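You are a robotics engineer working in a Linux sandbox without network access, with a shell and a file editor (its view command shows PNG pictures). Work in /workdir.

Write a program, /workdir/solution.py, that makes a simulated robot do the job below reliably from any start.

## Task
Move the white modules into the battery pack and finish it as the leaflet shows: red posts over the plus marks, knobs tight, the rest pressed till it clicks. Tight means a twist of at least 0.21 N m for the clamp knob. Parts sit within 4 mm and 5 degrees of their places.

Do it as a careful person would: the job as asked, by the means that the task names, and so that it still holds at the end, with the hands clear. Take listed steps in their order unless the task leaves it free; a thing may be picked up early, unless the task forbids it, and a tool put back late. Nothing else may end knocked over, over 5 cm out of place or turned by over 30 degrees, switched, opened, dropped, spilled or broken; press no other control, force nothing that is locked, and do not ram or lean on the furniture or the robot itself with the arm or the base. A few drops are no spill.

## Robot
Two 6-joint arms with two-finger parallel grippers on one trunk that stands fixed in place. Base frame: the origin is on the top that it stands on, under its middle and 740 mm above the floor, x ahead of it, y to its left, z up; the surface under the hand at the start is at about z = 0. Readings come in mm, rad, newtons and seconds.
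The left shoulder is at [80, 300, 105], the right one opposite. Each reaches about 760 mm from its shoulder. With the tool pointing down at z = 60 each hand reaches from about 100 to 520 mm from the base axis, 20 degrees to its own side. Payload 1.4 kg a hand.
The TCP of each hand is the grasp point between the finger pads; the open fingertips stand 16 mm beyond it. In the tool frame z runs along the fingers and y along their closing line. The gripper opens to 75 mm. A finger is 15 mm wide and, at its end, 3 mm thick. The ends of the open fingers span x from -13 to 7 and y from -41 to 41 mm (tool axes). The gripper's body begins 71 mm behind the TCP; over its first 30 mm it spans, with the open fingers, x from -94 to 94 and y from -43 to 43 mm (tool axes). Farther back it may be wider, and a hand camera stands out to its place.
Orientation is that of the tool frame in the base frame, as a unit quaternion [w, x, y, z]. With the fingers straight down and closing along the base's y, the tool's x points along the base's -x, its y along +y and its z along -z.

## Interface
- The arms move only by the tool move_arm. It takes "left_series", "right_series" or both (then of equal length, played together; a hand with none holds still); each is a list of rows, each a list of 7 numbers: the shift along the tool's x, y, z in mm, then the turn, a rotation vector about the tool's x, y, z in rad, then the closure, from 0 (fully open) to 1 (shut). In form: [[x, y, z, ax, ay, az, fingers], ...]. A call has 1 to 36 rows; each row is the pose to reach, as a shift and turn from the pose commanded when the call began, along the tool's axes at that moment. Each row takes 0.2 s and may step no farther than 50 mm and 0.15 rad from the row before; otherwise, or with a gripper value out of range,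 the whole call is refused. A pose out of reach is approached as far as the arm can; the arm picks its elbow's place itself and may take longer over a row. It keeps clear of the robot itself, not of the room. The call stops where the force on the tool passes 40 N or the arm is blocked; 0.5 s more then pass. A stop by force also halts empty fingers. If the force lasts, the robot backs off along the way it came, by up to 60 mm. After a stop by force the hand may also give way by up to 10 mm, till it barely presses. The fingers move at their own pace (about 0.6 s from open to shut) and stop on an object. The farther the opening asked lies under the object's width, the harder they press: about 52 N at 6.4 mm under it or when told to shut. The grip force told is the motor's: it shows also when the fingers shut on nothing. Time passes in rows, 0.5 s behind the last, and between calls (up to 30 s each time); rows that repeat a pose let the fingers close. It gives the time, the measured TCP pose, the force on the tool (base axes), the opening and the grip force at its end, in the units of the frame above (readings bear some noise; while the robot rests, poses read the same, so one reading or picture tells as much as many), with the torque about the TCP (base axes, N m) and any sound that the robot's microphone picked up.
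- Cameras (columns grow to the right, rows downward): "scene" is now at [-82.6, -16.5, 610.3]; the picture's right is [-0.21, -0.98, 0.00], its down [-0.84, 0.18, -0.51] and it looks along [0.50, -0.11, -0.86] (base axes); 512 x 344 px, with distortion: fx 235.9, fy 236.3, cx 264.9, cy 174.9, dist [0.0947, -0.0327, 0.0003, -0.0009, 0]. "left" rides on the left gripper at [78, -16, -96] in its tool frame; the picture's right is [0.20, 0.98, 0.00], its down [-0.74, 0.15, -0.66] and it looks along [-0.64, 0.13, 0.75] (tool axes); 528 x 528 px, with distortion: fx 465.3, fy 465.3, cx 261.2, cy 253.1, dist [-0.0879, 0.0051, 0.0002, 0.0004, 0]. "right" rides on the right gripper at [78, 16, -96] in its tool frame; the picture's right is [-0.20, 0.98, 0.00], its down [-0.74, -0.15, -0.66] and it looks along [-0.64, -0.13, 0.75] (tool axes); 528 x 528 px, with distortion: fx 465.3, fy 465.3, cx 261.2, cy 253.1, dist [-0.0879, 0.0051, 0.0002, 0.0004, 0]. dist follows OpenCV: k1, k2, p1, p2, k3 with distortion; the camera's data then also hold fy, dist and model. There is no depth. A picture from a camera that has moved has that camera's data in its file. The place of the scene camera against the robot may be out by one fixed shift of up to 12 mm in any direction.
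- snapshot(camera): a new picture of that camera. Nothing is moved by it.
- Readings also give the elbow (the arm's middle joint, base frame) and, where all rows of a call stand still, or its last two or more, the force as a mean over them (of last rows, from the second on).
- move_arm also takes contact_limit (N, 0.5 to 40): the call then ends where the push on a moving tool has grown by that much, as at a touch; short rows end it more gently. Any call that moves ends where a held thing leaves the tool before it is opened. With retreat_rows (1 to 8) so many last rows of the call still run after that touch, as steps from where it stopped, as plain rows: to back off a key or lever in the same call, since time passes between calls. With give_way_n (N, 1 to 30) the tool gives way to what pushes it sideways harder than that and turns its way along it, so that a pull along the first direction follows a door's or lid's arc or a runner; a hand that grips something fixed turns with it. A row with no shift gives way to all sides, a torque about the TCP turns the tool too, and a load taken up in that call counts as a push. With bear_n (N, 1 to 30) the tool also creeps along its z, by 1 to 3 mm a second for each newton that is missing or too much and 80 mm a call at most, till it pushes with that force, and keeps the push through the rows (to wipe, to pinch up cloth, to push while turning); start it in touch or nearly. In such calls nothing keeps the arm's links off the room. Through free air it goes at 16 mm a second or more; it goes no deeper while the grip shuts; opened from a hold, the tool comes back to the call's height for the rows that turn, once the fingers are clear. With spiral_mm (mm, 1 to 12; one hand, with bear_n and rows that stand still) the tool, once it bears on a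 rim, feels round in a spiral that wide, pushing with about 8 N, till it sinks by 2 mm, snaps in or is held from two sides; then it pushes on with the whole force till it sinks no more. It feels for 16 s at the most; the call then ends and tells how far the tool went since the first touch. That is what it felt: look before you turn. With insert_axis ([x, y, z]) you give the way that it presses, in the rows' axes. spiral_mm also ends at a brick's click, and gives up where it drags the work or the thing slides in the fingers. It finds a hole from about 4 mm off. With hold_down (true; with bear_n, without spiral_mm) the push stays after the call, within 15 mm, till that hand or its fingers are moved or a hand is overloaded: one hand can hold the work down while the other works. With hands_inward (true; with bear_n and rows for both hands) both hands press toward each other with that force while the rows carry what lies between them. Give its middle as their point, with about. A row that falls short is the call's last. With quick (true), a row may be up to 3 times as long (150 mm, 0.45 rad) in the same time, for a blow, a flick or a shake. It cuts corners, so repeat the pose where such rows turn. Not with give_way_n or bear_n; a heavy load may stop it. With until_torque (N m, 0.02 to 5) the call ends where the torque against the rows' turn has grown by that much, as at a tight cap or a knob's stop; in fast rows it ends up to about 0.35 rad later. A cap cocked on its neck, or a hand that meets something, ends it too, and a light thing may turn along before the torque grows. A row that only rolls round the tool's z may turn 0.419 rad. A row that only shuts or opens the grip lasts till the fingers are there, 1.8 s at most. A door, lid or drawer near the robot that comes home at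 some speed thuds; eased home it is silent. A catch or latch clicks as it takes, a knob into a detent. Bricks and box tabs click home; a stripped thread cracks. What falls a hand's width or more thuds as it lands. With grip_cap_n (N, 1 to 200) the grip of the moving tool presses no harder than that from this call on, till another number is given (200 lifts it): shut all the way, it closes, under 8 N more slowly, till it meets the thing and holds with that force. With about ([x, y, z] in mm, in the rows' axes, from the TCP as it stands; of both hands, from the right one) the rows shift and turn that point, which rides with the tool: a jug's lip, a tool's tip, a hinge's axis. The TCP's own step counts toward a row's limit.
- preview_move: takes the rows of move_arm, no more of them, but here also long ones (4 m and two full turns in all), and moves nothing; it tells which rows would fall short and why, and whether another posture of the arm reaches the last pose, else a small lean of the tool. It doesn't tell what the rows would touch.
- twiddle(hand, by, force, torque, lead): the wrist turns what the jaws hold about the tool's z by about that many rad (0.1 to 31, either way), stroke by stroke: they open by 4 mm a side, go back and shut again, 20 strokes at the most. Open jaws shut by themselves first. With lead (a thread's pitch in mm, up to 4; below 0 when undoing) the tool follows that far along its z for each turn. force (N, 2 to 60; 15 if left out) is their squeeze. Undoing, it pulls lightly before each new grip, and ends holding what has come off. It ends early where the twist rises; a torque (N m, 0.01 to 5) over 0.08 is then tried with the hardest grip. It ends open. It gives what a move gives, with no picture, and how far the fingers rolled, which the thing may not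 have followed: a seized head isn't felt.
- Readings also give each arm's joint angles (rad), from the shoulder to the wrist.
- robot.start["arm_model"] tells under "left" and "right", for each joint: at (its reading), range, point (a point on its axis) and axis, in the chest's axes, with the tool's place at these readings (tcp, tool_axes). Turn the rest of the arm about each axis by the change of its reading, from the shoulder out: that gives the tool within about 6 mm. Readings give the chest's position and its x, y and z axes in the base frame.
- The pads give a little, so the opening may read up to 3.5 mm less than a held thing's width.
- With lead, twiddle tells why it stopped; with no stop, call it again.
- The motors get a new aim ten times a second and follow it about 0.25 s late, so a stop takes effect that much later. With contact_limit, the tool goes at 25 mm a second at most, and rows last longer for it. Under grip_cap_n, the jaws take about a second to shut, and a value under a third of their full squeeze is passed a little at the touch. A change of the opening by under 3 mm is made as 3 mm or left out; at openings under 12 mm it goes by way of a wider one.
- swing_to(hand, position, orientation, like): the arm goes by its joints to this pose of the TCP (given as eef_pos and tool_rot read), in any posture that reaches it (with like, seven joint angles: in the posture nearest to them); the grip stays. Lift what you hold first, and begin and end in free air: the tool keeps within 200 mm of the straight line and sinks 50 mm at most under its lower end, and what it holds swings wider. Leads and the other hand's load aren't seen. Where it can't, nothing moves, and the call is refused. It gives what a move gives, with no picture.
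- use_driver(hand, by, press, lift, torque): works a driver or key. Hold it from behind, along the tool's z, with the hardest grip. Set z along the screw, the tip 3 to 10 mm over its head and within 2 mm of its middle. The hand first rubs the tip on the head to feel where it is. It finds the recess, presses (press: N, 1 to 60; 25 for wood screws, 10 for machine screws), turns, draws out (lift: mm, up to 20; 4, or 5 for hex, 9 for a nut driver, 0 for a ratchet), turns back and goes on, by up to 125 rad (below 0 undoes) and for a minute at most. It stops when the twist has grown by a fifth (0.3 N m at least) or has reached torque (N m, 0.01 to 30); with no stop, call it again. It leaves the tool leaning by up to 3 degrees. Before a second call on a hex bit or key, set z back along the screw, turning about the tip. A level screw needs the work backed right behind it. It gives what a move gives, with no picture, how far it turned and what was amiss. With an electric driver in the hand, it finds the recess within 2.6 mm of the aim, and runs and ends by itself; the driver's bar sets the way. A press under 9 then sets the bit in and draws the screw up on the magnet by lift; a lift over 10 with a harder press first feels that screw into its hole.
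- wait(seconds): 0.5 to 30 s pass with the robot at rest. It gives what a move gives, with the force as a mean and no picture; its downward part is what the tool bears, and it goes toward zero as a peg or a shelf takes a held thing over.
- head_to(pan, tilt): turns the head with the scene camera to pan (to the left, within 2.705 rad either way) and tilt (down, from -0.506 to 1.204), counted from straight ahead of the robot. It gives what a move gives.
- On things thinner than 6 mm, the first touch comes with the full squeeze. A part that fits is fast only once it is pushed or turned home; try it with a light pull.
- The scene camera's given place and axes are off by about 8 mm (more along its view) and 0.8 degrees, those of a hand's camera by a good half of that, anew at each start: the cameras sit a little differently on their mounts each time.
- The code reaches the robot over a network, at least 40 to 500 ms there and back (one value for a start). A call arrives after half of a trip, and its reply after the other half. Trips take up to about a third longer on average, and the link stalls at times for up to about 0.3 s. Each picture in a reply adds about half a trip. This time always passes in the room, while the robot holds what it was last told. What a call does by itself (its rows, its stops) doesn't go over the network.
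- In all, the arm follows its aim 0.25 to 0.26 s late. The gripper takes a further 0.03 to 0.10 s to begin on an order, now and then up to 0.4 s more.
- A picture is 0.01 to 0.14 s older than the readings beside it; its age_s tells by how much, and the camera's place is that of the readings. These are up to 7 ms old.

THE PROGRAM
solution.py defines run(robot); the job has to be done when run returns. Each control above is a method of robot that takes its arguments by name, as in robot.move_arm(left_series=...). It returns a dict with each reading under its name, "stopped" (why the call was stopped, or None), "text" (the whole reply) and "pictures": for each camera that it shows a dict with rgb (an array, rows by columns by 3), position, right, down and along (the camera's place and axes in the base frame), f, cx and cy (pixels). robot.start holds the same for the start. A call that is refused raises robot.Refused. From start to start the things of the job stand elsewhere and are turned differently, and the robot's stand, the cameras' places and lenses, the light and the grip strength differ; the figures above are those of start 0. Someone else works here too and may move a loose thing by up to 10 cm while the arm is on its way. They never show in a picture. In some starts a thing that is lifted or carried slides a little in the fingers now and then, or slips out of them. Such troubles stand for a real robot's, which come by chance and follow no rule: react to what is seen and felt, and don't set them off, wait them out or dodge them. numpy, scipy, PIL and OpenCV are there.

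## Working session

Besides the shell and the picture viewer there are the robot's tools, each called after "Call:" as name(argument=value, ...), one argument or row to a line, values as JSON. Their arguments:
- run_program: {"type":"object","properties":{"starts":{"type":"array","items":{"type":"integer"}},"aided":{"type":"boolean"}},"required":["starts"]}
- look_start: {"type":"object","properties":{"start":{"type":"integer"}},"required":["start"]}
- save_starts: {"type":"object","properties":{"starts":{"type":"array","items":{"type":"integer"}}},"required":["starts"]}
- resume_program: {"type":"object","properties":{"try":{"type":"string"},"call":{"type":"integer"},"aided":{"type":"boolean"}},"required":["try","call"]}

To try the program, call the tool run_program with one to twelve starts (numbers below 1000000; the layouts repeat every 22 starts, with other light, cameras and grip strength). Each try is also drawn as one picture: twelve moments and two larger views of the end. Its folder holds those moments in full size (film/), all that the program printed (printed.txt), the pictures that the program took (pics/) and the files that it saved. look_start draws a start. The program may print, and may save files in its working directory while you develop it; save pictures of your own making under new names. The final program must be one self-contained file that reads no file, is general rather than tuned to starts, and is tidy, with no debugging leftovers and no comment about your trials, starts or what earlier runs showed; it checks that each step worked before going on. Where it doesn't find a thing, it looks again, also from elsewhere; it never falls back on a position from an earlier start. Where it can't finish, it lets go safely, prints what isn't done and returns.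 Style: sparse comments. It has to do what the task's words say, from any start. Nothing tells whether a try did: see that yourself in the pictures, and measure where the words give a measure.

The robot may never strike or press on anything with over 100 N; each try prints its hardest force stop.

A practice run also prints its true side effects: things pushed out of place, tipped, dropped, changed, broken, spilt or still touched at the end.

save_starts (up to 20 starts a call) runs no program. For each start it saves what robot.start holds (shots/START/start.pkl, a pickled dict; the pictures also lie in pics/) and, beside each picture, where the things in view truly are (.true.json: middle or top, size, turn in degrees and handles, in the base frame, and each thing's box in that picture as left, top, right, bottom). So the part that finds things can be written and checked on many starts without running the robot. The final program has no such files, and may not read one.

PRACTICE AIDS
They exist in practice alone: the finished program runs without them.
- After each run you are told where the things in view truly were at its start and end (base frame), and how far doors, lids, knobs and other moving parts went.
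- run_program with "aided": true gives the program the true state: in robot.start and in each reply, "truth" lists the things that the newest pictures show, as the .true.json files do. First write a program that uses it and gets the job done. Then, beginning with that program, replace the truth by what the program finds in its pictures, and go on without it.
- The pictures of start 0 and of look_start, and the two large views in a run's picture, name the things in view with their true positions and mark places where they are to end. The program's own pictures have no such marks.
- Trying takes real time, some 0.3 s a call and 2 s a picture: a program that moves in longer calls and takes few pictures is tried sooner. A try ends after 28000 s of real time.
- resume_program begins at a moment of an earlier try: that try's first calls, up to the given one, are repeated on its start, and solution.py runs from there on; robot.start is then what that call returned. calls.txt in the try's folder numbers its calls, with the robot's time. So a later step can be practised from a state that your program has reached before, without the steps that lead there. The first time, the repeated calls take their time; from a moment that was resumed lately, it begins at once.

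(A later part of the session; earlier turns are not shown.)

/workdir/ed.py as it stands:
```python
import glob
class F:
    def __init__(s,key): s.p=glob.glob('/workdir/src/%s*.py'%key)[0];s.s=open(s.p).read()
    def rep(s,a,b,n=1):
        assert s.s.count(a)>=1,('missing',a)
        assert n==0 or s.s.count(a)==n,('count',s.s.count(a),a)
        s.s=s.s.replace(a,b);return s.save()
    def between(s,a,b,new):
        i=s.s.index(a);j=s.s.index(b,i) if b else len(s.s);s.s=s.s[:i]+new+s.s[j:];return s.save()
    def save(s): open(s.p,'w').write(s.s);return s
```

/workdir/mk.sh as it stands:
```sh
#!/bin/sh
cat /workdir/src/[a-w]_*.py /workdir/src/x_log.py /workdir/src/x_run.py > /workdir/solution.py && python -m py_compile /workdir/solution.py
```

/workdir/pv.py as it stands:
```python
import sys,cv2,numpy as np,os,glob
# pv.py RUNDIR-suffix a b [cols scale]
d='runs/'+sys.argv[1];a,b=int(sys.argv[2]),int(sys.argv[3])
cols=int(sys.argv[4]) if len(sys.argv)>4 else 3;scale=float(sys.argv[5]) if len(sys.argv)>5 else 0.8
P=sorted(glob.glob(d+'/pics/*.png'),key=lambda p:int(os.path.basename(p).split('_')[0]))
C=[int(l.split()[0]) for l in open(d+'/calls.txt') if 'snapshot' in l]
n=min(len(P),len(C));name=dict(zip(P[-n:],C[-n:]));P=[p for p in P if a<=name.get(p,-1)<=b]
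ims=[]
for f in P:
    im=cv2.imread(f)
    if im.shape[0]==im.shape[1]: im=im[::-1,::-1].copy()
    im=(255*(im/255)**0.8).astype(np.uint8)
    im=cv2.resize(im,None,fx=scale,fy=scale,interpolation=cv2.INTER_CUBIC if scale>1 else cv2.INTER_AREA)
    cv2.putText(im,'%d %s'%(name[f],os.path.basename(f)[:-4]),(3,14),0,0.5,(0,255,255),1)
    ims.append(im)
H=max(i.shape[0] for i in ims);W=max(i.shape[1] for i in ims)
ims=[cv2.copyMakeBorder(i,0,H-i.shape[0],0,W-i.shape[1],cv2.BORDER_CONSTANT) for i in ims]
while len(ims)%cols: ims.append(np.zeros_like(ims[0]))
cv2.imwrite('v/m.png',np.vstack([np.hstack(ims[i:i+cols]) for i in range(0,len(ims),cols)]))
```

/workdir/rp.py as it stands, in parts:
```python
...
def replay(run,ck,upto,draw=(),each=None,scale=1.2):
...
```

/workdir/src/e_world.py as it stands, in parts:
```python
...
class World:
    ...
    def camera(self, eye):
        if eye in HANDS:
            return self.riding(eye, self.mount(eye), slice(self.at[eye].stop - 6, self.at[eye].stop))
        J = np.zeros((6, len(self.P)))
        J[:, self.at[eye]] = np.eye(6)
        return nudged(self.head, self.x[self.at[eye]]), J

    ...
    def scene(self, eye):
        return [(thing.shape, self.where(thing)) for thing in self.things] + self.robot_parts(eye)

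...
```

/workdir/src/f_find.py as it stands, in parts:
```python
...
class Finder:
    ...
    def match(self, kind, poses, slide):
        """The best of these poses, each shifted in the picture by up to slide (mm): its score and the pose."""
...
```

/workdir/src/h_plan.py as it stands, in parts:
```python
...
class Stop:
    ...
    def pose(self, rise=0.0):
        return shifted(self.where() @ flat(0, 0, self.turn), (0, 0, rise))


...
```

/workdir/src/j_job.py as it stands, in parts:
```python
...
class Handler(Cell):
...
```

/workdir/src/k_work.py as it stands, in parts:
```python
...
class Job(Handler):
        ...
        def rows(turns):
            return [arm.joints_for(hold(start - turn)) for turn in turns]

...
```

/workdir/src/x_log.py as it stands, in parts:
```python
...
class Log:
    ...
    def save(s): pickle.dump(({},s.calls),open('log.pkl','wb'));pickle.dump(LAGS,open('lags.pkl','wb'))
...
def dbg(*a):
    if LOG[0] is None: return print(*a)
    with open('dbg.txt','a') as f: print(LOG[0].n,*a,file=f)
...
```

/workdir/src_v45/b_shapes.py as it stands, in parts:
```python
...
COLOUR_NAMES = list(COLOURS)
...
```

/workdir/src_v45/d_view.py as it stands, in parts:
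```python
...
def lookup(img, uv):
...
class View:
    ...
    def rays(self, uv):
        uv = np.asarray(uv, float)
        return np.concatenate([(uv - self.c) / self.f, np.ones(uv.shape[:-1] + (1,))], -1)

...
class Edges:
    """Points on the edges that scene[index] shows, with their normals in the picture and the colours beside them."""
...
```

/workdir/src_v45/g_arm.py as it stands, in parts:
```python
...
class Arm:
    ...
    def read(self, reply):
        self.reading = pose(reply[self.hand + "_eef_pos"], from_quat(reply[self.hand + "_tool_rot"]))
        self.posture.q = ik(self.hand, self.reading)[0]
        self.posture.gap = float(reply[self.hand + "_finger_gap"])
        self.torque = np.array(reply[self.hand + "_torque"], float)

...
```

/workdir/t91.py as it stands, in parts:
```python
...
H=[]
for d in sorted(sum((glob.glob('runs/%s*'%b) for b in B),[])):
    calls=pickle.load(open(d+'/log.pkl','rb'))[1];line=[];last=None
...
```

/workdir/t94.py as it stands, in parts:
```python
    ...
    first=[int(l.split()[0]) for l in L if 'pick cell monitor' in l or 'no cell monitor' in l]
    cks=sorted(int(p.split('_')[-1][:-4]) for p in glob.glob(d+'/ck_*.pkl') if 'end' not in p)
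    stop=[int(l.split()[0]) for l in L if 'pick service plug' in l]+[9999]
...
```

```bash
cd /workdir && awk '$1>=650 && $1<=830' runs/048_start122/dbg.txt | cut -c1-180; python pv.py 048_start122 725 760 4 0.7
```

```text
651 ---
651 costs [14.5]
652 pick cell monitor left lean 23 gap 70 [542.6 203.9  10.8] 
659 at grasp [0.2 -0.3 -0.5 | -0.1 0.1 -0.1] gap 55.1 56.4
661 ---
661 put cell monitor None lean 24 [251.3  12.3  10.9]
667 over [-0.0 -4.5 1.3 | 0.2 0.3 0.0] down [2.4 1.5 -0.3 | -0.1 -0.1 -0.5] []
670 ---
670 costs [8.0]
670 pick cell monitor left lean 36 gap 75 [250.4  14.5  10.9] 
677 at grasp [-1.0 -0.2 -0.4 | -0.1 -0.1 0.0] gap 55.1 56.4
679 ---
679 put cell monitor None lean 57 [313.3 184.5   6.6]
681 BASE NOT SEEN
696 over [-0.0 0.3 11.3 | 0.2 -0.1 -0.0] down [1.1 -1.3 0.4 | -0.3 -0.5 -0.1] []
699 ---
699 costs [2.9]
699 pick cell monitor left lean 24 gap 42 [313.  184.7   6.7] 
706 at grasp [0.8 -0.0 0.8 | -0.3 -0.3 -0.0] gap 21.1 21.8
708 ---
708 put cell monitor [-75. -94.  12.] lean 24 [ 253.7 -195.1   11.3]
716 over [0.4 0.0 10.8 | -0.0 -0.2 0.1] down [-0.2 0.5 3.2 | -0.1 0.4 -0.0] []
717 press 8 [ 252.7 -189.3   62.3] []
718 press 12 [ 252.1 -189.2   59.8] []
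719 KEYS {'heard': 'snap'}
719 press 16 [ 251.  -188.5   57.1] ['snap']
723 ---
723 costs [12.1]
723 pick service plug left lean 1 gap 62 [472.   75.5  16.4] 
730 at grasp [-0.5 -0.8 -0.0 | 0.1 -0.0 -0.0] gap 41.1 42.1
732 ---
732 put service plug None lean 2 [160.  -26.4  17.2]
737 over [0.1 -5.1 -0.4 | 0.5 0.1 -0.1] down [0.2 2.4 0.7 | 0.3 -0.2 0.1] []
740 ---
740 costs [9.1]
740 pick service plug left lean 46 gap 68 [160.2 -26.1  17.2] 
742 sees True 0.30 [-0.8 -1.7 -0.1 | -0.1 0.0 -0.3]
744 sees False False [0.0 0.0 0.0 | 0.0 0.0 0.0]
744 TROUBLE the service plug is not where it was
745 ---
748 search ['service plug'] [160. -30.   0.]
748 costs [11.8]
749 pick service plug left lean 47 gap 62 [159.3 -25.7  16.6] 
752 DISPROVED service plug [159.4 -25.6  16.6]
752 perched service plug 0.41 [162.2   0.5  11.1] [ 0.2 -1.   0.1] []
752 sees False False [0.0 0.0 0.0 | 0.0 0.0 0.0]
752 TROUBLE the service plug is not where it was
753 ---
756 search ['service plug'] [160.   0.   0.]
756 costs [12.1]
756 pick service plug right lean 1 gap 62 [159.8 -25.3  16.5] 
764 at grasp [-0.8 -0.2 0.4 | -0.0 -0.1 -0.1] gap 41.1 42.1
766 ---
766 put service plug None lean 2 [  57.1 -133.2   17.2]
771 over [-0.5 -5.9 -0.5 | -0.2 0.3 -0.1] down [1.2 2.2 -2.1 | -0.4 -0.4 -0.4] []
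774 ---
774 costs [9.1]
776 pick service plug left lean 46 gap 68 [  55.6 -135.5   17.2] 
784 at grasp [0.1 0.0 -1.0 | -0.2 0.1 0.1] gap 46.9 47.5
786 ---
786 put service plug None lean 53 [230.  10.   0.]
793 helper 0.72 [-1.0 0.4 -0.2 | 0.4 0.5 0.1]
794 over [0.7 -0.9 4.4 | -0.6 0.2 -0.2] down [1.7 -0.9 -2.0 | 0.1 -0.5 0.2] []
798 ---
798 costs [0.0]
800 pick service plug right lean 0 gap 37 [229.   11.3   0. ] 
808 at grasp [0.0 -0.4 0.4 | -0.1 0.1 0.0] gap 15.3 16.8
810 ---
810 put service plug [ 75. -94.  12.] lean 0 [ 259.7 -344.    11.5]
818 helper 0.47 [0.5 1.2 1.3 | 1.0 0.3 1.1]
822 over [-0.8 -0.4 12.1 | -0.0 0.3 0.0] down [1.5 -0.2 7.1 | -0.0 -0.3 -0.0] []
823 press 8 [ 258.8 -343.9   72.9] []
824 press 12 [ 258.7 -344.4   69.5] []
825 KEYS {'heard': 'snap'}
825 press 16 [ 258.3 -343.8   65.1] ['snap']
```

View /workdir/v/m.png

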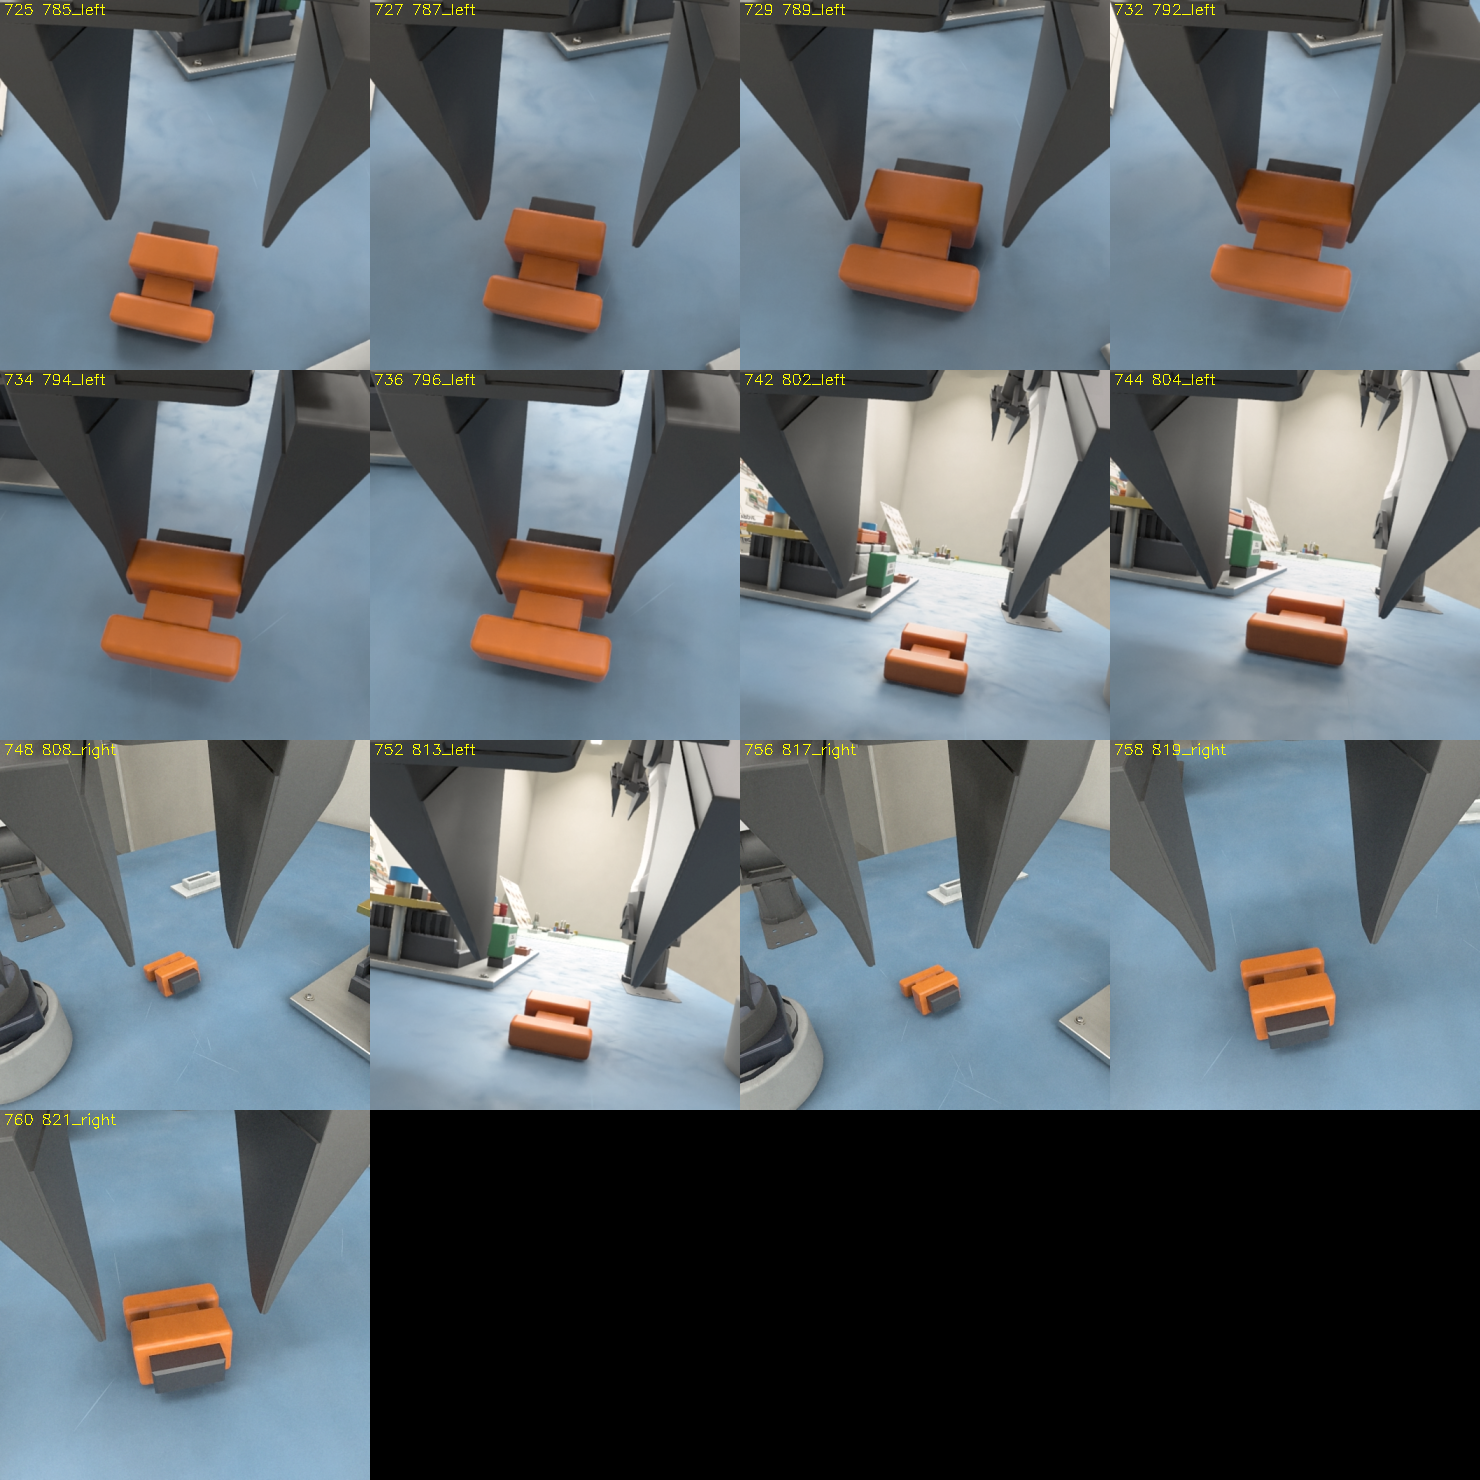

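```bash
cd /workdir && cat src/d_view.py; export OMP_NUM_THREADS=1 OPENBLAS_NUM_THREADS=1; python rp.py 048_start122 740 745 742 744 | cut -c1-150
```

```text
# Pictures, and the edges that a shape shows in them.

TABLE_RGB = np.array([94.0, 125.0, 155.0])


def lookup(img, uv):
    uv = np.asarray(uv, np.float32)
    grid = uv.reshape(-1, 2)
    pad = -len(grid) % 256
    grid = np.vstack([grid, np.zeros((pad + 256 * (not len(grid)), 2), np.float32)]).reshape(-1, 256, 2)
    out = cv2.remap(img, grid, None, cv2.INTER_LINEAR, borderMode=cv2.BORDER_REPLICATE)
    return out.reshape(-1, *img.shape[2:])[:uv.size // 2].reshape(*uv.shape[:-1], *img.shape[2:])


def table_colour(rgb):
    """The median colour of the blue top and the share of the picture that it fills."""
    c = rgb[::4, ::4].reshape(-1, 3).astype(float) + 10
    u, v = np.log(c[:, 0] / c[:, 1]), np.log(c[:, 2] / c[:, 1])
    blue = (v - u > 0.3) & (u > -0.75) & (u < -0.08) & (v > 0.05) & (c[:, 1] > 55)
    return (np.median(c[blue], axis=0) - 10, blue.mean()) if blue.sum() > 50 else (TABLE_RGB, 0.0)


class View:
    def __init__(self, picture, table=None):
        rgb = np.ascontiguousarray(picture["rgb"], np.uint8)
        self.h, self.w = rgb.shape[:2]
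        self.f = np.array([picture["f"], picture.get("fy", picture["f"])], float)
        self.c = np.array([picture["cx"], picture["cy"]], float)
        self.K = np.array([[self.f[0], 0, self.c[0]], [0, self.f[1], self.c[1]], [0, 0, 1]])
        dist = np.asarray(picture.get("dist", np.zeros(5)), float)
        mx, my = cv2.initUndistortRectifyMap(self.K, dist, None, self.K, (self.w, self.h), cv2.CV_32FC1)
        self.valid = ((mx > 1) & (my > 1) & (mx < self.w - 2) & (my < self.h - 2)).astype(np.float32)
        self.valid[[0, 1, -2, -1]] = self.valid[:, [0, 1, -2, -1]] = 0
        gain = (TABLE_RGB / (table_colour(rgb)[0] if table is None else table)).astype(np.float32)
        self.rgb = cv2.remap(rgb.astype(np.float32), mx, my, cv2.INTER_CUBIC, borderMode=cv2.BORDER_REPLICATE) * gain
        c = np.maximum(cv2.GaussianBlur(self.rgb, (0, 0), 0.6), 0) + 10
        u, v = np.log(c[..., 0] / c[..., 1]), np.log(c[..., 2] / c[..., 1])
        burnt = cv2.remap(rgb.min(2), mx, my, cv2.INTER_LINEAR) > 235
        self.glare = 0.7 * (cv2.remap(rgb[..., :2].min(2), mx, my, cv2.INTER_LINEAR) > 225).astype(np.float32)
        self.hue, self.sat = np.degrees(np.arctan2(v, u)), np.where(burnt, 0, np.hypot(u, v))
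        self.light = np.log(c.mean(2) / (TABLE_RGB.mean() + 10))
        axes = np.column_stack([picture["right"], picture["down"], picture["along"]])
        left, _, right = np.linalg.svd(axes)
        self.told = pose(picture["position"], left @ right)
        self.maps = {}

    def like(self, colour):
        """How well each pixel fits a colour, from 0 to 1."""
        colour = COLOUR_NAMES[colour] if not isinstance(colour, str) else colour
        if colour not in self.maps:
            hue, spread, s0, s1, l0, l1 = COLOURS[colour]
            s1 = s1 + 0.5 * np.clip(0.7 - np.exp(self.light), 0, 0.25) * (colour == "dark")
            off = np.maximum(np.abs((self.hue - hue + 180) % 360 - 180) - spread, 0) / 7
            pale = np.maximum(np.maximum(s0 - self.sat, self.sat - s1), 0) / (0.035 + 0.15 * s0)
            dim = np.maximum(np.maximum(math.log(l0 + 0.01) - self.light, self.light - math.log(l1)), 0) / 0.18
            self.maps[colour] = np.exp(-0.5 * (off ** 2 + pale ** 2 + dim ** 2)).astype(np.float32)
        return self.maps[colour]

    def likes(self, colours, uv):
        out = np.ones(uv.shape[:-1], np.float32)
        for c in np.unique(colours):
            if c != ANY:
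                out[colours == c] = lookup(np.maximum(self.like(c), self.glare) if c in METALS else self.like(c), uv[colours == c])
        return out

    def project(self, P):
        return P[..., :2] / np.maximum(P[..., 2:], 1.0) * self.f + self.c

    def rays(self, uv):
        uv = np.asarray(uv, float)
        return np.concatenate([(uv - self.c) / self.f, np.ones(uv.shape[:-1] + (1,))], -1)

    def on_level(self, camera, uv, z):
        d = self.rays(uv) @ camera[:3, :3].T
        return camera[:3, 3] + d * ((z - camera[2, 3]) / np.minimum(d[..., 2:], -0.02))


def cast(rays, camera, scene):
    """Inverse depth, colour and index of what rays (camera's frame) hit in scene, a list of (shape, pose)."""
    near = np.maximum(-(rays @ camera[2, :3]) / max(camera[2, 3], 1.0), 0)
    colour = np.where(near > 1 / 1100, TABLE, ANY)
    which = np.full(len(rays), -1)
    lengths = np.linalg.norm(rays, axis=1)
    for k, (shape, T) in enumerate(scene):
        M = inv(T) @ camera
        to = (shape.middle - M[:3, 3]) @ M[:3, :3]
        gap = to @ to - shape.radius ** 2
        rows = np.flatnonzero(rays @ to > math.sqrt(gap) * lengths) if gap > 0 else np.arange(len(rays))
        if len(rows):
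            w, solid = shape.cast(M[:3, 3], rays[rows] @ M[:3, :3].T)
            hit = w > near[rows]
            rows = rows[hit]
            near[rows], colour[rows], which[rows] = w[hit], shape.colours[solid[hit]], k
    return near, colour, which


class Edges:
    """Points on the edges that scene[index] shows, with their normals in the picture and the colours beside them."""

    def __init__(self, view, camera, scene, index, step=4.0, most=700, border=0):
        shape, T = scene[index]
        M = inv(camera) @ T
        front = shape.planes[:, :3] @ inv(M)[:3, 3] > shape.planes[:, 3]
        a, b, f1, f2, crease = shape.edges.T
        P = apply(M, shape.corners)
        ids = np.flatnonzero(((front[f1] != front[f2]) | (front[f1] & (crease > 0))) & (np.maximum(P[a, 2], P[b, 2]) > 30))
        A, B = P[a[ids]], P[b[ids]]
        za, zb = np.maximum(A[:, 2], 30), np.maximum(B[:, 2], 30)
        t0, t1 = (za - A[:, 2]) / (zb - A[:, 2] + 1e-9), 1 - (zb - B[:, 2]) / (za - B[:, 2] + 1e-9)
        count = np.linalg.norm(view.project(A + t1[:, None] * (B - A)) - view.project(A + t0[:, None] * (B - A)), axis=1) / step
        count = np.where(count > 0.35, np.clip(np.round(count), 1, 400), 0).astype(int)
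        k = np.repeat(np.arange(len(ids)), count)
        s = (np.arange(count.sum()) - (np.cumsum(count) - count)[k] + 0.5) / count[k]
        edge, t = ids[k], t0[k] + (t1 - t0)[k] * s * za[k] / (s * za[k] + (1 - s) * zb[k])
        along = P[b[edge]] - P[a[edge]]
        Q = P[a[edge]] + t[:, None] * along
        uv = view.project(Q)
        d = view.project(Q + 1e-3 * along) - uv
        normal = np.column_stack([-d[:, 1], d[:, 0]]) / (np.linalg.norm(d, axis=1, keepdims=True) + 1e-12)
        keep = (Q[:, 2] > 30) & (uv.min(1) > -border) & (uv[:, 0] < view.w + border) & (uv[:, 1] < view.h + border)
        keep = np.flatnonzero(keep if border else keep & (lookup(view.valid, uv) > 0.99))
        edge, t, Q, uv, normal = edge[keep], t[keep], Q[keep], uv[keep], normal[keep]

        reach = np.array([0, -0.7, 0.7, -2.2, 2.2])[:, None, None]
        near, colour, which = (v.reshape(5, -1) for v in cast(view.rays(uv + reach * normal).reshape(-1, 3), camera, scene))
        own = 1 / Q[:, 2]
        kink = np.abs(near[1] + near[2] - 2 * own) * view.f[0] / (0.7 * own)
        keep = (near[0] < 1 / (Q[:, 2] - 0.3)) & ((which[1] == index) | (which[2] == index))
        keep &= (near[3:].max(0) < 1 / (Q[:, 2] - 4)) | np.all((which[3:] == index) | (near[3:] < own), axis=0)
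        keep &= (colour[1] != colour[2]) | (kink > 0.5)
        keep &= (colour[3] != colour[4]) | (colour[1] == colour[2])
        keep &= (colour[1] == colour[3]) & (colour[2] == colour[4])
        keep = np.flatnonzero(keep)
        self.thinned = max(1.0, len(keep) / most)
        keep = keep[(np.arange(min(most, len(keep))) * self.thinned).astype(int)]
        self.edge, self.t, self.uv, self.normal = edge[keep], t[keep], uv[keep], normal[keep]
        self.points = apply(inv(M), Q[keep])
        self.left, self.right = colour[3, keep], colour[4, keep]
        self.telling = self.left != self.right
        self.length = step * self.thinned

    def __len__(self):
        return len(self.t)

    def search(self, view, reach, keep=3):
        """The likeliest places of each edge along its normal, and how well they fit."""
        s = np.arange(-reach - 3, reach + 3.1, 0.5)
        line = self.uv[:, None] + s[None, :, None] * self.normal[:, None]
        aside = 1.2 * self.normal[:, None, ::-1] * (1, -1)
        rgb = (lookup(view.rgb, line) + lookup(view.rgb, line + aside) + lookup(view.rgb, line - aside)) / 3
        grad = np.linalg.norm(rgb[:, 7:-1 - 2] + rgb[:, 6:-2 - 2] - rgb[:, 4:-4 - 2] - rgb[:, 3:-5 - 2], axis=2) / 3
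        line, s = line[:, 5:-5], s[6:-6]
        level = rgb[:, 6:-6].mean(2)
        before, here, after = grad[:, :-2], grad[:, 1:-1], grad[:, 2:]
        line = line[:, 1:-1]
        off = 2.5 * self.normal[:, None]
        score = (view.likes(self.left, line - off) + 0.02) * (view.likes(self.right, line + off) + 0.02)
        rising = np.sign(rgb[:, 8:-4].sum(2) - rgb[:, 4:-8].sum(2))
        score[rising * (SHADE[self.right] - SHADE[self.left])[:, None] == -2] = 0
        floor = (2.5 + 0.04 * level) ** 2
        score = score * here ** 2 / (here ** 2 + floor * np.where(self.telling, 4, 1)[:, None])
        score *= (here >= before) & (here > after) & (lookup(view.valid, line) > 0.99)
        place = s + 0.25 * np.clip((after - before) / np.maximum(2 * here - before - after, 1e-6), -1, 1)
        best = np.argsort(-score, axis=1)[:, :keep]
        self.found, self.score = np.take_along_axis(place, best, 1), np.take_along_axis(score, best, 1)
        self.score[~self.telling] *= 0.5
        return self

    def errors(self, view, M, sigma):
        """The points in the camera's frame at pose M, how far each lies off its found edge, and its weight."""
        Q = apply(M, self.points)
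        r = self.found - np.sum((view.project(Q) - self.uv) * self.normal, axis=1)[:, None]
        w = self.score * np.exp(-0.5 * (r / sigma) ** 2)
        total = w.sum(1)
        return Q, (w * r).sum(1) / (total + 1e-9), total / (total + 0.15)

    def jacobian(self, view, Q, about=0.0):
        """Derivatives of the errors by a shift and a turn of the points, in the camera's frame."""
        g = self.normal * view.f / Q[:, 2:]
        g = np.column_stack([g, -np.sum(g * Q[:, :2], axis=1) / Q[:, 2]])
        return np.hstack([g, np.cross(Q - about, g)])

    def agreement(self, view, uv, gap=2.5):
        """How well the colours beside the edges fit if these stand at uv (edges by guesses by 2), for each guess."""
        k = self.telling
        off = gap * self.normal[k][:, None]
        fit = view.likes(self.left[k], uv[k] - off) * view.likes(self.right[k], uv[k] + off)
        swapped = view.likes(self.left[k], uv[k] + off) * view.likes(self.right[k], uv[k] - off)
        inside = lookup(view.valid, uv[k])
        return ((fit - 0.7 * swapped * fit) * inside).sum(0) / (0.5 * inside.sum(0) + 0.5 * k.sum() + 1e-6)
740 costs [9.1]
740 pick service plug left lean 46 gap 68 [160.2  -26.14  17.24] 
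740 left 11 tool [161.63  -9.49  68.94] z [ -0.08   0.26 -10.  ] F [-0.2, -2.2, -0.2] gap 62.2 q [-75.08  22.67  88.35  66.8    0.92  19.03]
741 left 23 tool [159.94  83.31  73.98] z [-0.02 -7.16 -6.98] F [1.5, -1.8, -0.3] gap 67.0 q [-54.42 -36.7  148.39  24.82  25.43  29.66]
742 sees True 0.30 [-0.8 -1.7 -0.1 | -0.1 0.0 -0.3]
742 snapshot
743 left 7 tool [159.94  51.86  45.38] z [ 0.03 -7.24 -6.9 ] F [0.7, -0.2, -0.5] gap 67.0 q [-60.29 -27.54 151.85   9.48  21.57  25.33]
744 sees False False [0.0 0.0 0.0 | 0.0 0.0 0.0]
Mishap: the service plug is not where it was
744 TROUBLE the service plug is not where it was
744 snapshot
745 left 18 tool [160.24  52.47 139.  ] z [ 0.01 -7.21 -6.93] F [-0.1, -0.5, -0.3] gap 67.0 q [-59.65 -31.56 131.95  33.91  22.11  25.76]
```

View /workdir/v/m.png

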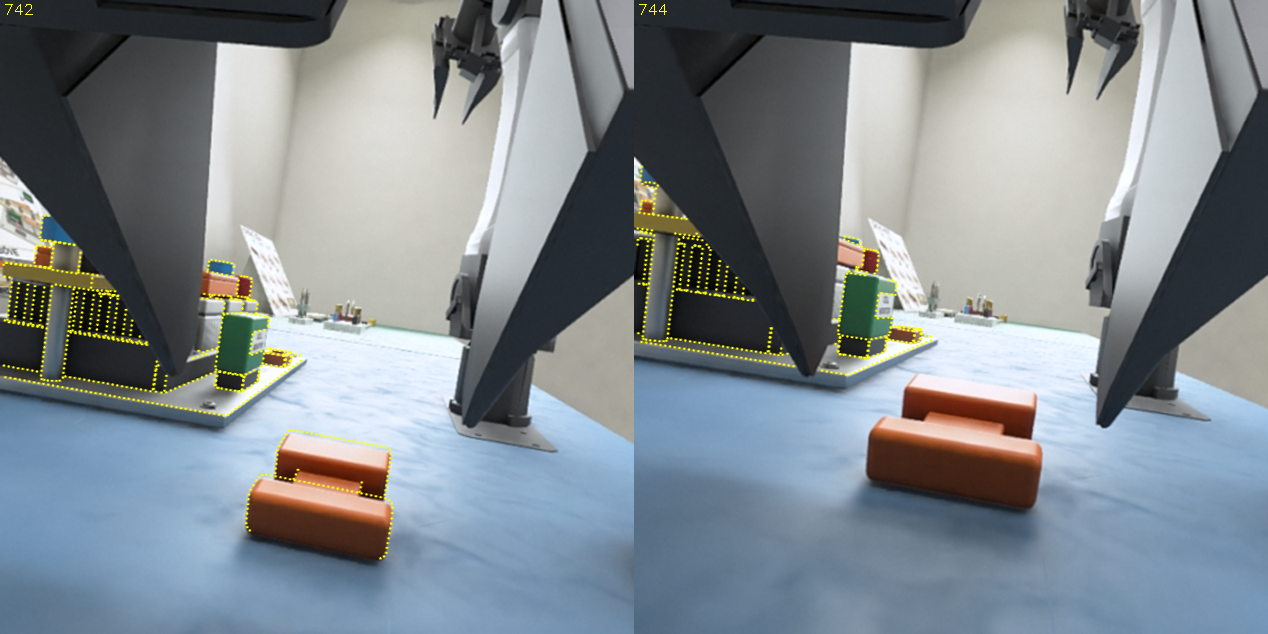

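```bash
cd /workdir && cat > t101.py <<'E'
import sys;B=sys.argv[1:];sys.argv=['x']
exec(open('rp.py').read())
import io,re
ROWS=[]
def study(run):
    d='runs/'+run;L=open(d+'/dbg.txt').read().split('\n')
    cks=sorted(int(p.split('_')[-1][:-4]) for p in glob.glob(d+'/ck_*.pkl') if 'end' not in p)
    for l in L:
        m=re.match(r'(\d+) pick (service plug|cell monitor) \w+ lean (\d+)',l)
        if m and int(m[3])>33:
            n=int(m[1]);ck=max(c for c in cks if c<=n)
            old=Handler.sees;out=[]
            def sees(self,hand,thing,view):
                r=old(self,hand,thing,view);out.append('%.2f'%self.world.last_merit if r else 'NO');
                if thing in self.world.things:
                    C=self.world.camera(hand)[0];E=Edges(view,C,self.world.scene(hand),self.world.things.index(thing))
                    for col,s in ((E.left,-1),(E.right,1)):
                        uv=E.uv+s*3*E.normal;dip=-(view.rays(uv)@C[2,:3])/np.linalg.norm(view.rays(uv),axis=1)
                        ROWS.extend(zip(col,dip,lookup(view.hue,uv),lookup(view.sat,uv),lookup(view.light,uv)))
                return r
            Handler.sees=sees
            with contextlib.redirect_stdout(io.StringIO()):
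                try: replay(run,ck,n+5)
                except Exception as e: out.append(repr(e)[:40])
            Handler.sees=old
            print(run,n,m[2],m[3],out,flush=True)
for p in B:
    for d in sorted(glob.glob('runs/%s*'%p)): study(d[5:])
R=np.array(ROWS);np.save('v/rows.npy',R)
for c in ('table','orange','green'):
    for lo,hi in ((0,.15),(.15,.25),(.25,.35),(.35,.45),(.45,.6),(.6,1)):
        r=R[(R[:,0]==COLOUR_NAMES.index(c))&(R[:,1]>lo)&(R[:,1]<=hi)]
        if len(r)>20: print(c,lo,hi,len(r),'hue',np.percentile(r[:,2],[10,50,90]).round(),'sat',np.percentile(r[:,3],[3,10,50,90]).round(2).tolist(),'light',np.exp(np.percentile(r[:,4],[10,50,90,98])).round(2).tolist())
E
export OMP_NUM_THREADS=1 OPENBLAS_NUM_THREADS=1; time python t101.py 047 048 045
```

```text
047_start116 684 cell monitor 36 ['0.69', '0.72']
047_start116 768 service plug 38 ['0.61', '0.68']
047_start116 789 service plug 46 ['0.81', '0.79']
047_start117 723 cell monitor 36 ['0.73', '0.72']
047_start117 790 service plug 40 ['0.76', '0.75']
047_start117 808 service plug 38 ['0.48', '0.69']
047_start118 670 cell monitor 42 []
047_start118 672 cell monitor 42 []
047_start118 674 cell monitor 42 []
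047_start118 698 cell monitor 42 ['0.77', '0.67']
047_start118 743 service plug 47 ['0.59', '0.51']
047_start119 689 cell monitor 36 ['0.71', '0.71']
047_start119 747 service plug 38 ['0.66', '0.73']
047_start120 608 cell monitor 36 []
047_start120 692 service plug 38 ['0.72', '0.75']
047_start120 713 service plug 46 ['0.78', '0.78']
047_start129 705 cell monitor 36 ['0.73', '0.73']
047_start129 724 cell monitor 36 ['0.75', '0.70']
047_start129 742 cell monitor 42 []
047_start129 812 service plug 46 ['0.76', '0.75']
048_start121 744 cell monitor 36 ['0.74', '0.73']
048_start121 784 service plug 46 ['0.79', '0.80']
048_start122 670 cell monitor 36 ['0.71', '0.74']
048_start122 740 service plug 46 ['0.30', 'NO']
048_start122 749 service plug 47 ['NO']
048_start122 776 service plug 46 ['0.77', '0.49']
048_start124 727 cell monitor 40 ['0.78', '0.58']
048_start124 746 cell monitor 36 ['0.65', '0.71']
048_start124 791 service plug 46 ['0.54', '0.56']
048_start125 741 cell monitor 36 ['0.69', '0.70']
048_start125 785 service plug 38 ['0.54', '0.63']
048_start125 805 service plug 46 ['0.52', '0.54']
048_start126 745 cell monitor 42 ['0.75', '0.69']
048_start126 793 service plug 45 ['0.79', '0.77']
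045_start111 639 cell monitor 42 ['0.73']
045_start111 684 service plug 46 []
045_start111 689 service plug 46 []
045_start112 711 cell monitor 42 ['0.74', '0.69']
045_start112 778 service plug 40 []
045_start112 930 service plug 36 []
045_start112 947 service plug 36 []
045_start112 964 service plug 36 []
045_start112 983 service plug 36 []
045_start112 1002 service plug 36 []
045_start112 1020 service plug 36 []
045_start112 1039 service plug 36 []
045_start112 1058 service plug 36 []
045_start112 1076 service plug 36 []
045_start112 1094 service plug 36 []
045_start112 1112 service plug 36 []
045_start112 1129 service plug 36 []
045_start112 1146 service plug 36 []
045_start112 1164 service plug 36 []
045_start112 1183 service plug 36 []
045_start112 1201 service plug 36 []
045_start112 1218 service plug 36 []
045_start113 689 cell monitor 40 ['0.71', '0.53']
045_start113 710 cell monitor 42 ['0.78', '0.62']
045_start113 772 service plug 47 ['0.79', '0.76']
045_start114 632 cell monitor 46 ['0.64', '0.34']
045_start114 675 service plug 35 []
045_start115 642 cell monitor 36 ['0.74', '0.74']
045_start115 706 service plug 50 []
table 0 0.15 181 hue [-75. 136. 140.] sat [0.06, 0.07, 0.24, 0.28] light [1.06, 1.24, 1.83, 1.89]
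table 0.15 0.25 766 hue [134. 140. 143.] sat [0.1, 0.22, 0.29, 0.32] light [1.01, 1.13, 1.41, 1.8]
table 0.25 0.35 1160 hue [133. 140. 144.] sat [0.14, 0.22, 0.29, 0.33] light [0.78, 1.07, 1.29, 1.63]
table 0.35 0.45 980 hue [131. 141. 157.] sat [0.17, 0.22, 0.29, 0.39] light [0.27, 0.75, 1.09, 1.29]
table 0.45 0.6 467 hue [129. 144. 156.] sat [0.22, 0.24, 0.3, 0.41] light [0.28, 0.51, 0.82, 0.99]
table 0.6 1 4334 hue [132. 140. 146.] sat [0.18, 0.21, 0.27, 0.31] light [0.49, 0.79, 1.0, 1.09]
orange 0 0.15 138 hue [-48. -38. 108.] sat [0.04, 0.05, 0.67, 0.72] light [1.07, 1.18, 1.85, 1.88]
orange 0.15 0.25 1069 hue [-48. -39. -26.] sat [0.24, 0.45, 0.75, 1.0] light [0.46, 1.02, 1.28, 1.7]
orange 0.25 0.35 1428 hue [-49. -39. -28.] sat [0.36, 0.52, 0.74, 0.99] light [0.43, 0.88, 1.23, 1.42]
orange 0.35 0.45 963 hue [-47. -39. -25.] sat [0.19, 0.5, 0.74, 0.99] light [0.4, 0.74, 1.07, 1.22]
orange 0.45 0.6 348 hue [-44. -38.   4.] sat [0.15, 0.23, 0.72, 0.85] light [0.36, 0.5, 0.83, 0.88]
orange 0.6 1 1481 hue [-49. -45. -30.] sat [0.45, 0.6, 0.82, 0.98] light [0.72, 0.96, 1.22, 1.3]
green 0.15 0.25 486 hue [-148. -146. -137.] sat [0.2, 0.22, 0.42, 0.5] light [0.75, 1.02, 1.17, 1.22]
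green 0.25 0.35 925 hue [-158. -146. -142.] sat [0.27, 0.33, 0.49, 0.68] light [0.47, 0.86, 1.09, 1.17]
green 0.35 0.45 1019 hue [-161. -149. -144.] sat [0.43, 0.48, 0.64, 0.78] light [0.34, 0.6, 1.0, 1.12]
green 0.45 0.6 300 hue [-160. -157. -146.] sat [0.6, 0.62, 0.73, 0.81] light [0.35, 0.42, 0.69, 0.75]
green 0.6 1 4723 hue [-152. -150. -147.] sat [0.4, 0.45, 0.61, 0.74] light [0.63, 0.83, 0.99, 1.13]
real	3m28.225s
user	3m25.404s
sys	0m2.279s
```

```bash
cd /workdir && cp -r src src_v48 && python - <<'E'
from ed import F
d=F('d')
d.rep('''        self.told = pose(picture["position"], left @ right)
''','''        self.told = pose(picture["position"], left @ right)
        rays = self.rays(np.stack(np.meshgrid(np.arange(self.w), np.arange(self.h)), -1))
        dip = -rays @ self.told[2, :3] / np.linalg.norm(rays, axis=-1)
        self.sheen = np.interp(dip, (0, 0.1, 0.25, 0.45), (0, 0.6, 0.5, 0)).astype(np.float32)
''')
d.rep('''        """How well each pixel fits a colour, from 0 to 1."""''','''        """How well each pixel fits a colour, from 0 to 1; seen at a grazing angle, colours may be paler."""''')
d.rep('''np.maximum(np.maximum(s0 - self.sat, self.sat - s1), 0)''','''np.maximum(np.maximum(s0 * (1 - self.sheen) - self.sat, self.sat - s1), 0)''')
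E
./mk.sh; export OMP_NUM_THREADS=1 OPENBLAS_NUM_THREADS=1; (python t101.py 048 | grep -v '\[\]' | grep start > o1.txt & python t101.py 047 045_start114 045_start113| grep -v '\[\]' | grep start > o2.txt; wait); cat o1.txt o2.txt
```

```text
048_start121 744 cell monitor 36 ['0.74', '0.73']
048_start121 784 service plug 46 ['0.80', '0.80']
048_start122 670 cell monitor 36 ['0.71', '0.74']
048_start122 740 service plug 46 ['0.54', '0.49']
048_start122 749 service plug 47 ['0.51']
048_start122 776 service plug 46 ['0.78', '0.52']
048_start124 727 cell monitor 40 ['0.79', '0.78']
048_start124 746 cell monitor 36 ['0.65', '0.71']
048_start124 791 service plug 46 ['0.54', '0.60']
048_start125 741 cell monitor 36 ['0.69', '0.70']
048_start125 785 service plug 38 ['0.54', '0.64']
048_start125 805 service plug 46 ['0.51', '0.54']
048_start126 745 cell monitor 42 ['0.76', '0.73']
048_start126 793 service plug 45 ['0.79', '0.78']
047_start116 684 cell monitor 36 ['0.69', '0.72']
047_start116 768 service plug 38 ['0.61', '0.68']
047_start116 789 service plug 46 ['0.81', '0.79']
047_start117 723 cell monitor 36 ['0.73', '0.72']
047_start117 790 service plug 40 ['0.74', '0.75']
047_start117 808 service plug 38 ['0.48', '0.69']
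047_start118 698 cell monitor 42 ['0.77', '0.64']
047_start118 743 service plug 47 ['0.59', '0.52']
047_start119 689 cell monitor 36 ['0.71', '0.71']
047_start119 747 service plug 38 ['0.66', '0.73']
047_start120 692 service plug 38 ['0.72', '0.75']
047_start120 713 service plug 46 ['0.79', '0.81']
047_start129 705 cell monitor 36 ['0.73', '0.73']
047_start129 724 cell monitor 36 ['0.75', '0.70']
047_start129 812 service plug 46 ['0.76', '0.75']
045_start114 632 cell monitor 46 ['0.64', '0.59']
045_start113 689 cell monitor 40 ['0.71', '0.69']
045_start113 710 cell monitor 42 ['0.78', '0.64']
045_start113 772 service plug 47 ['0.79', '0.76']
```

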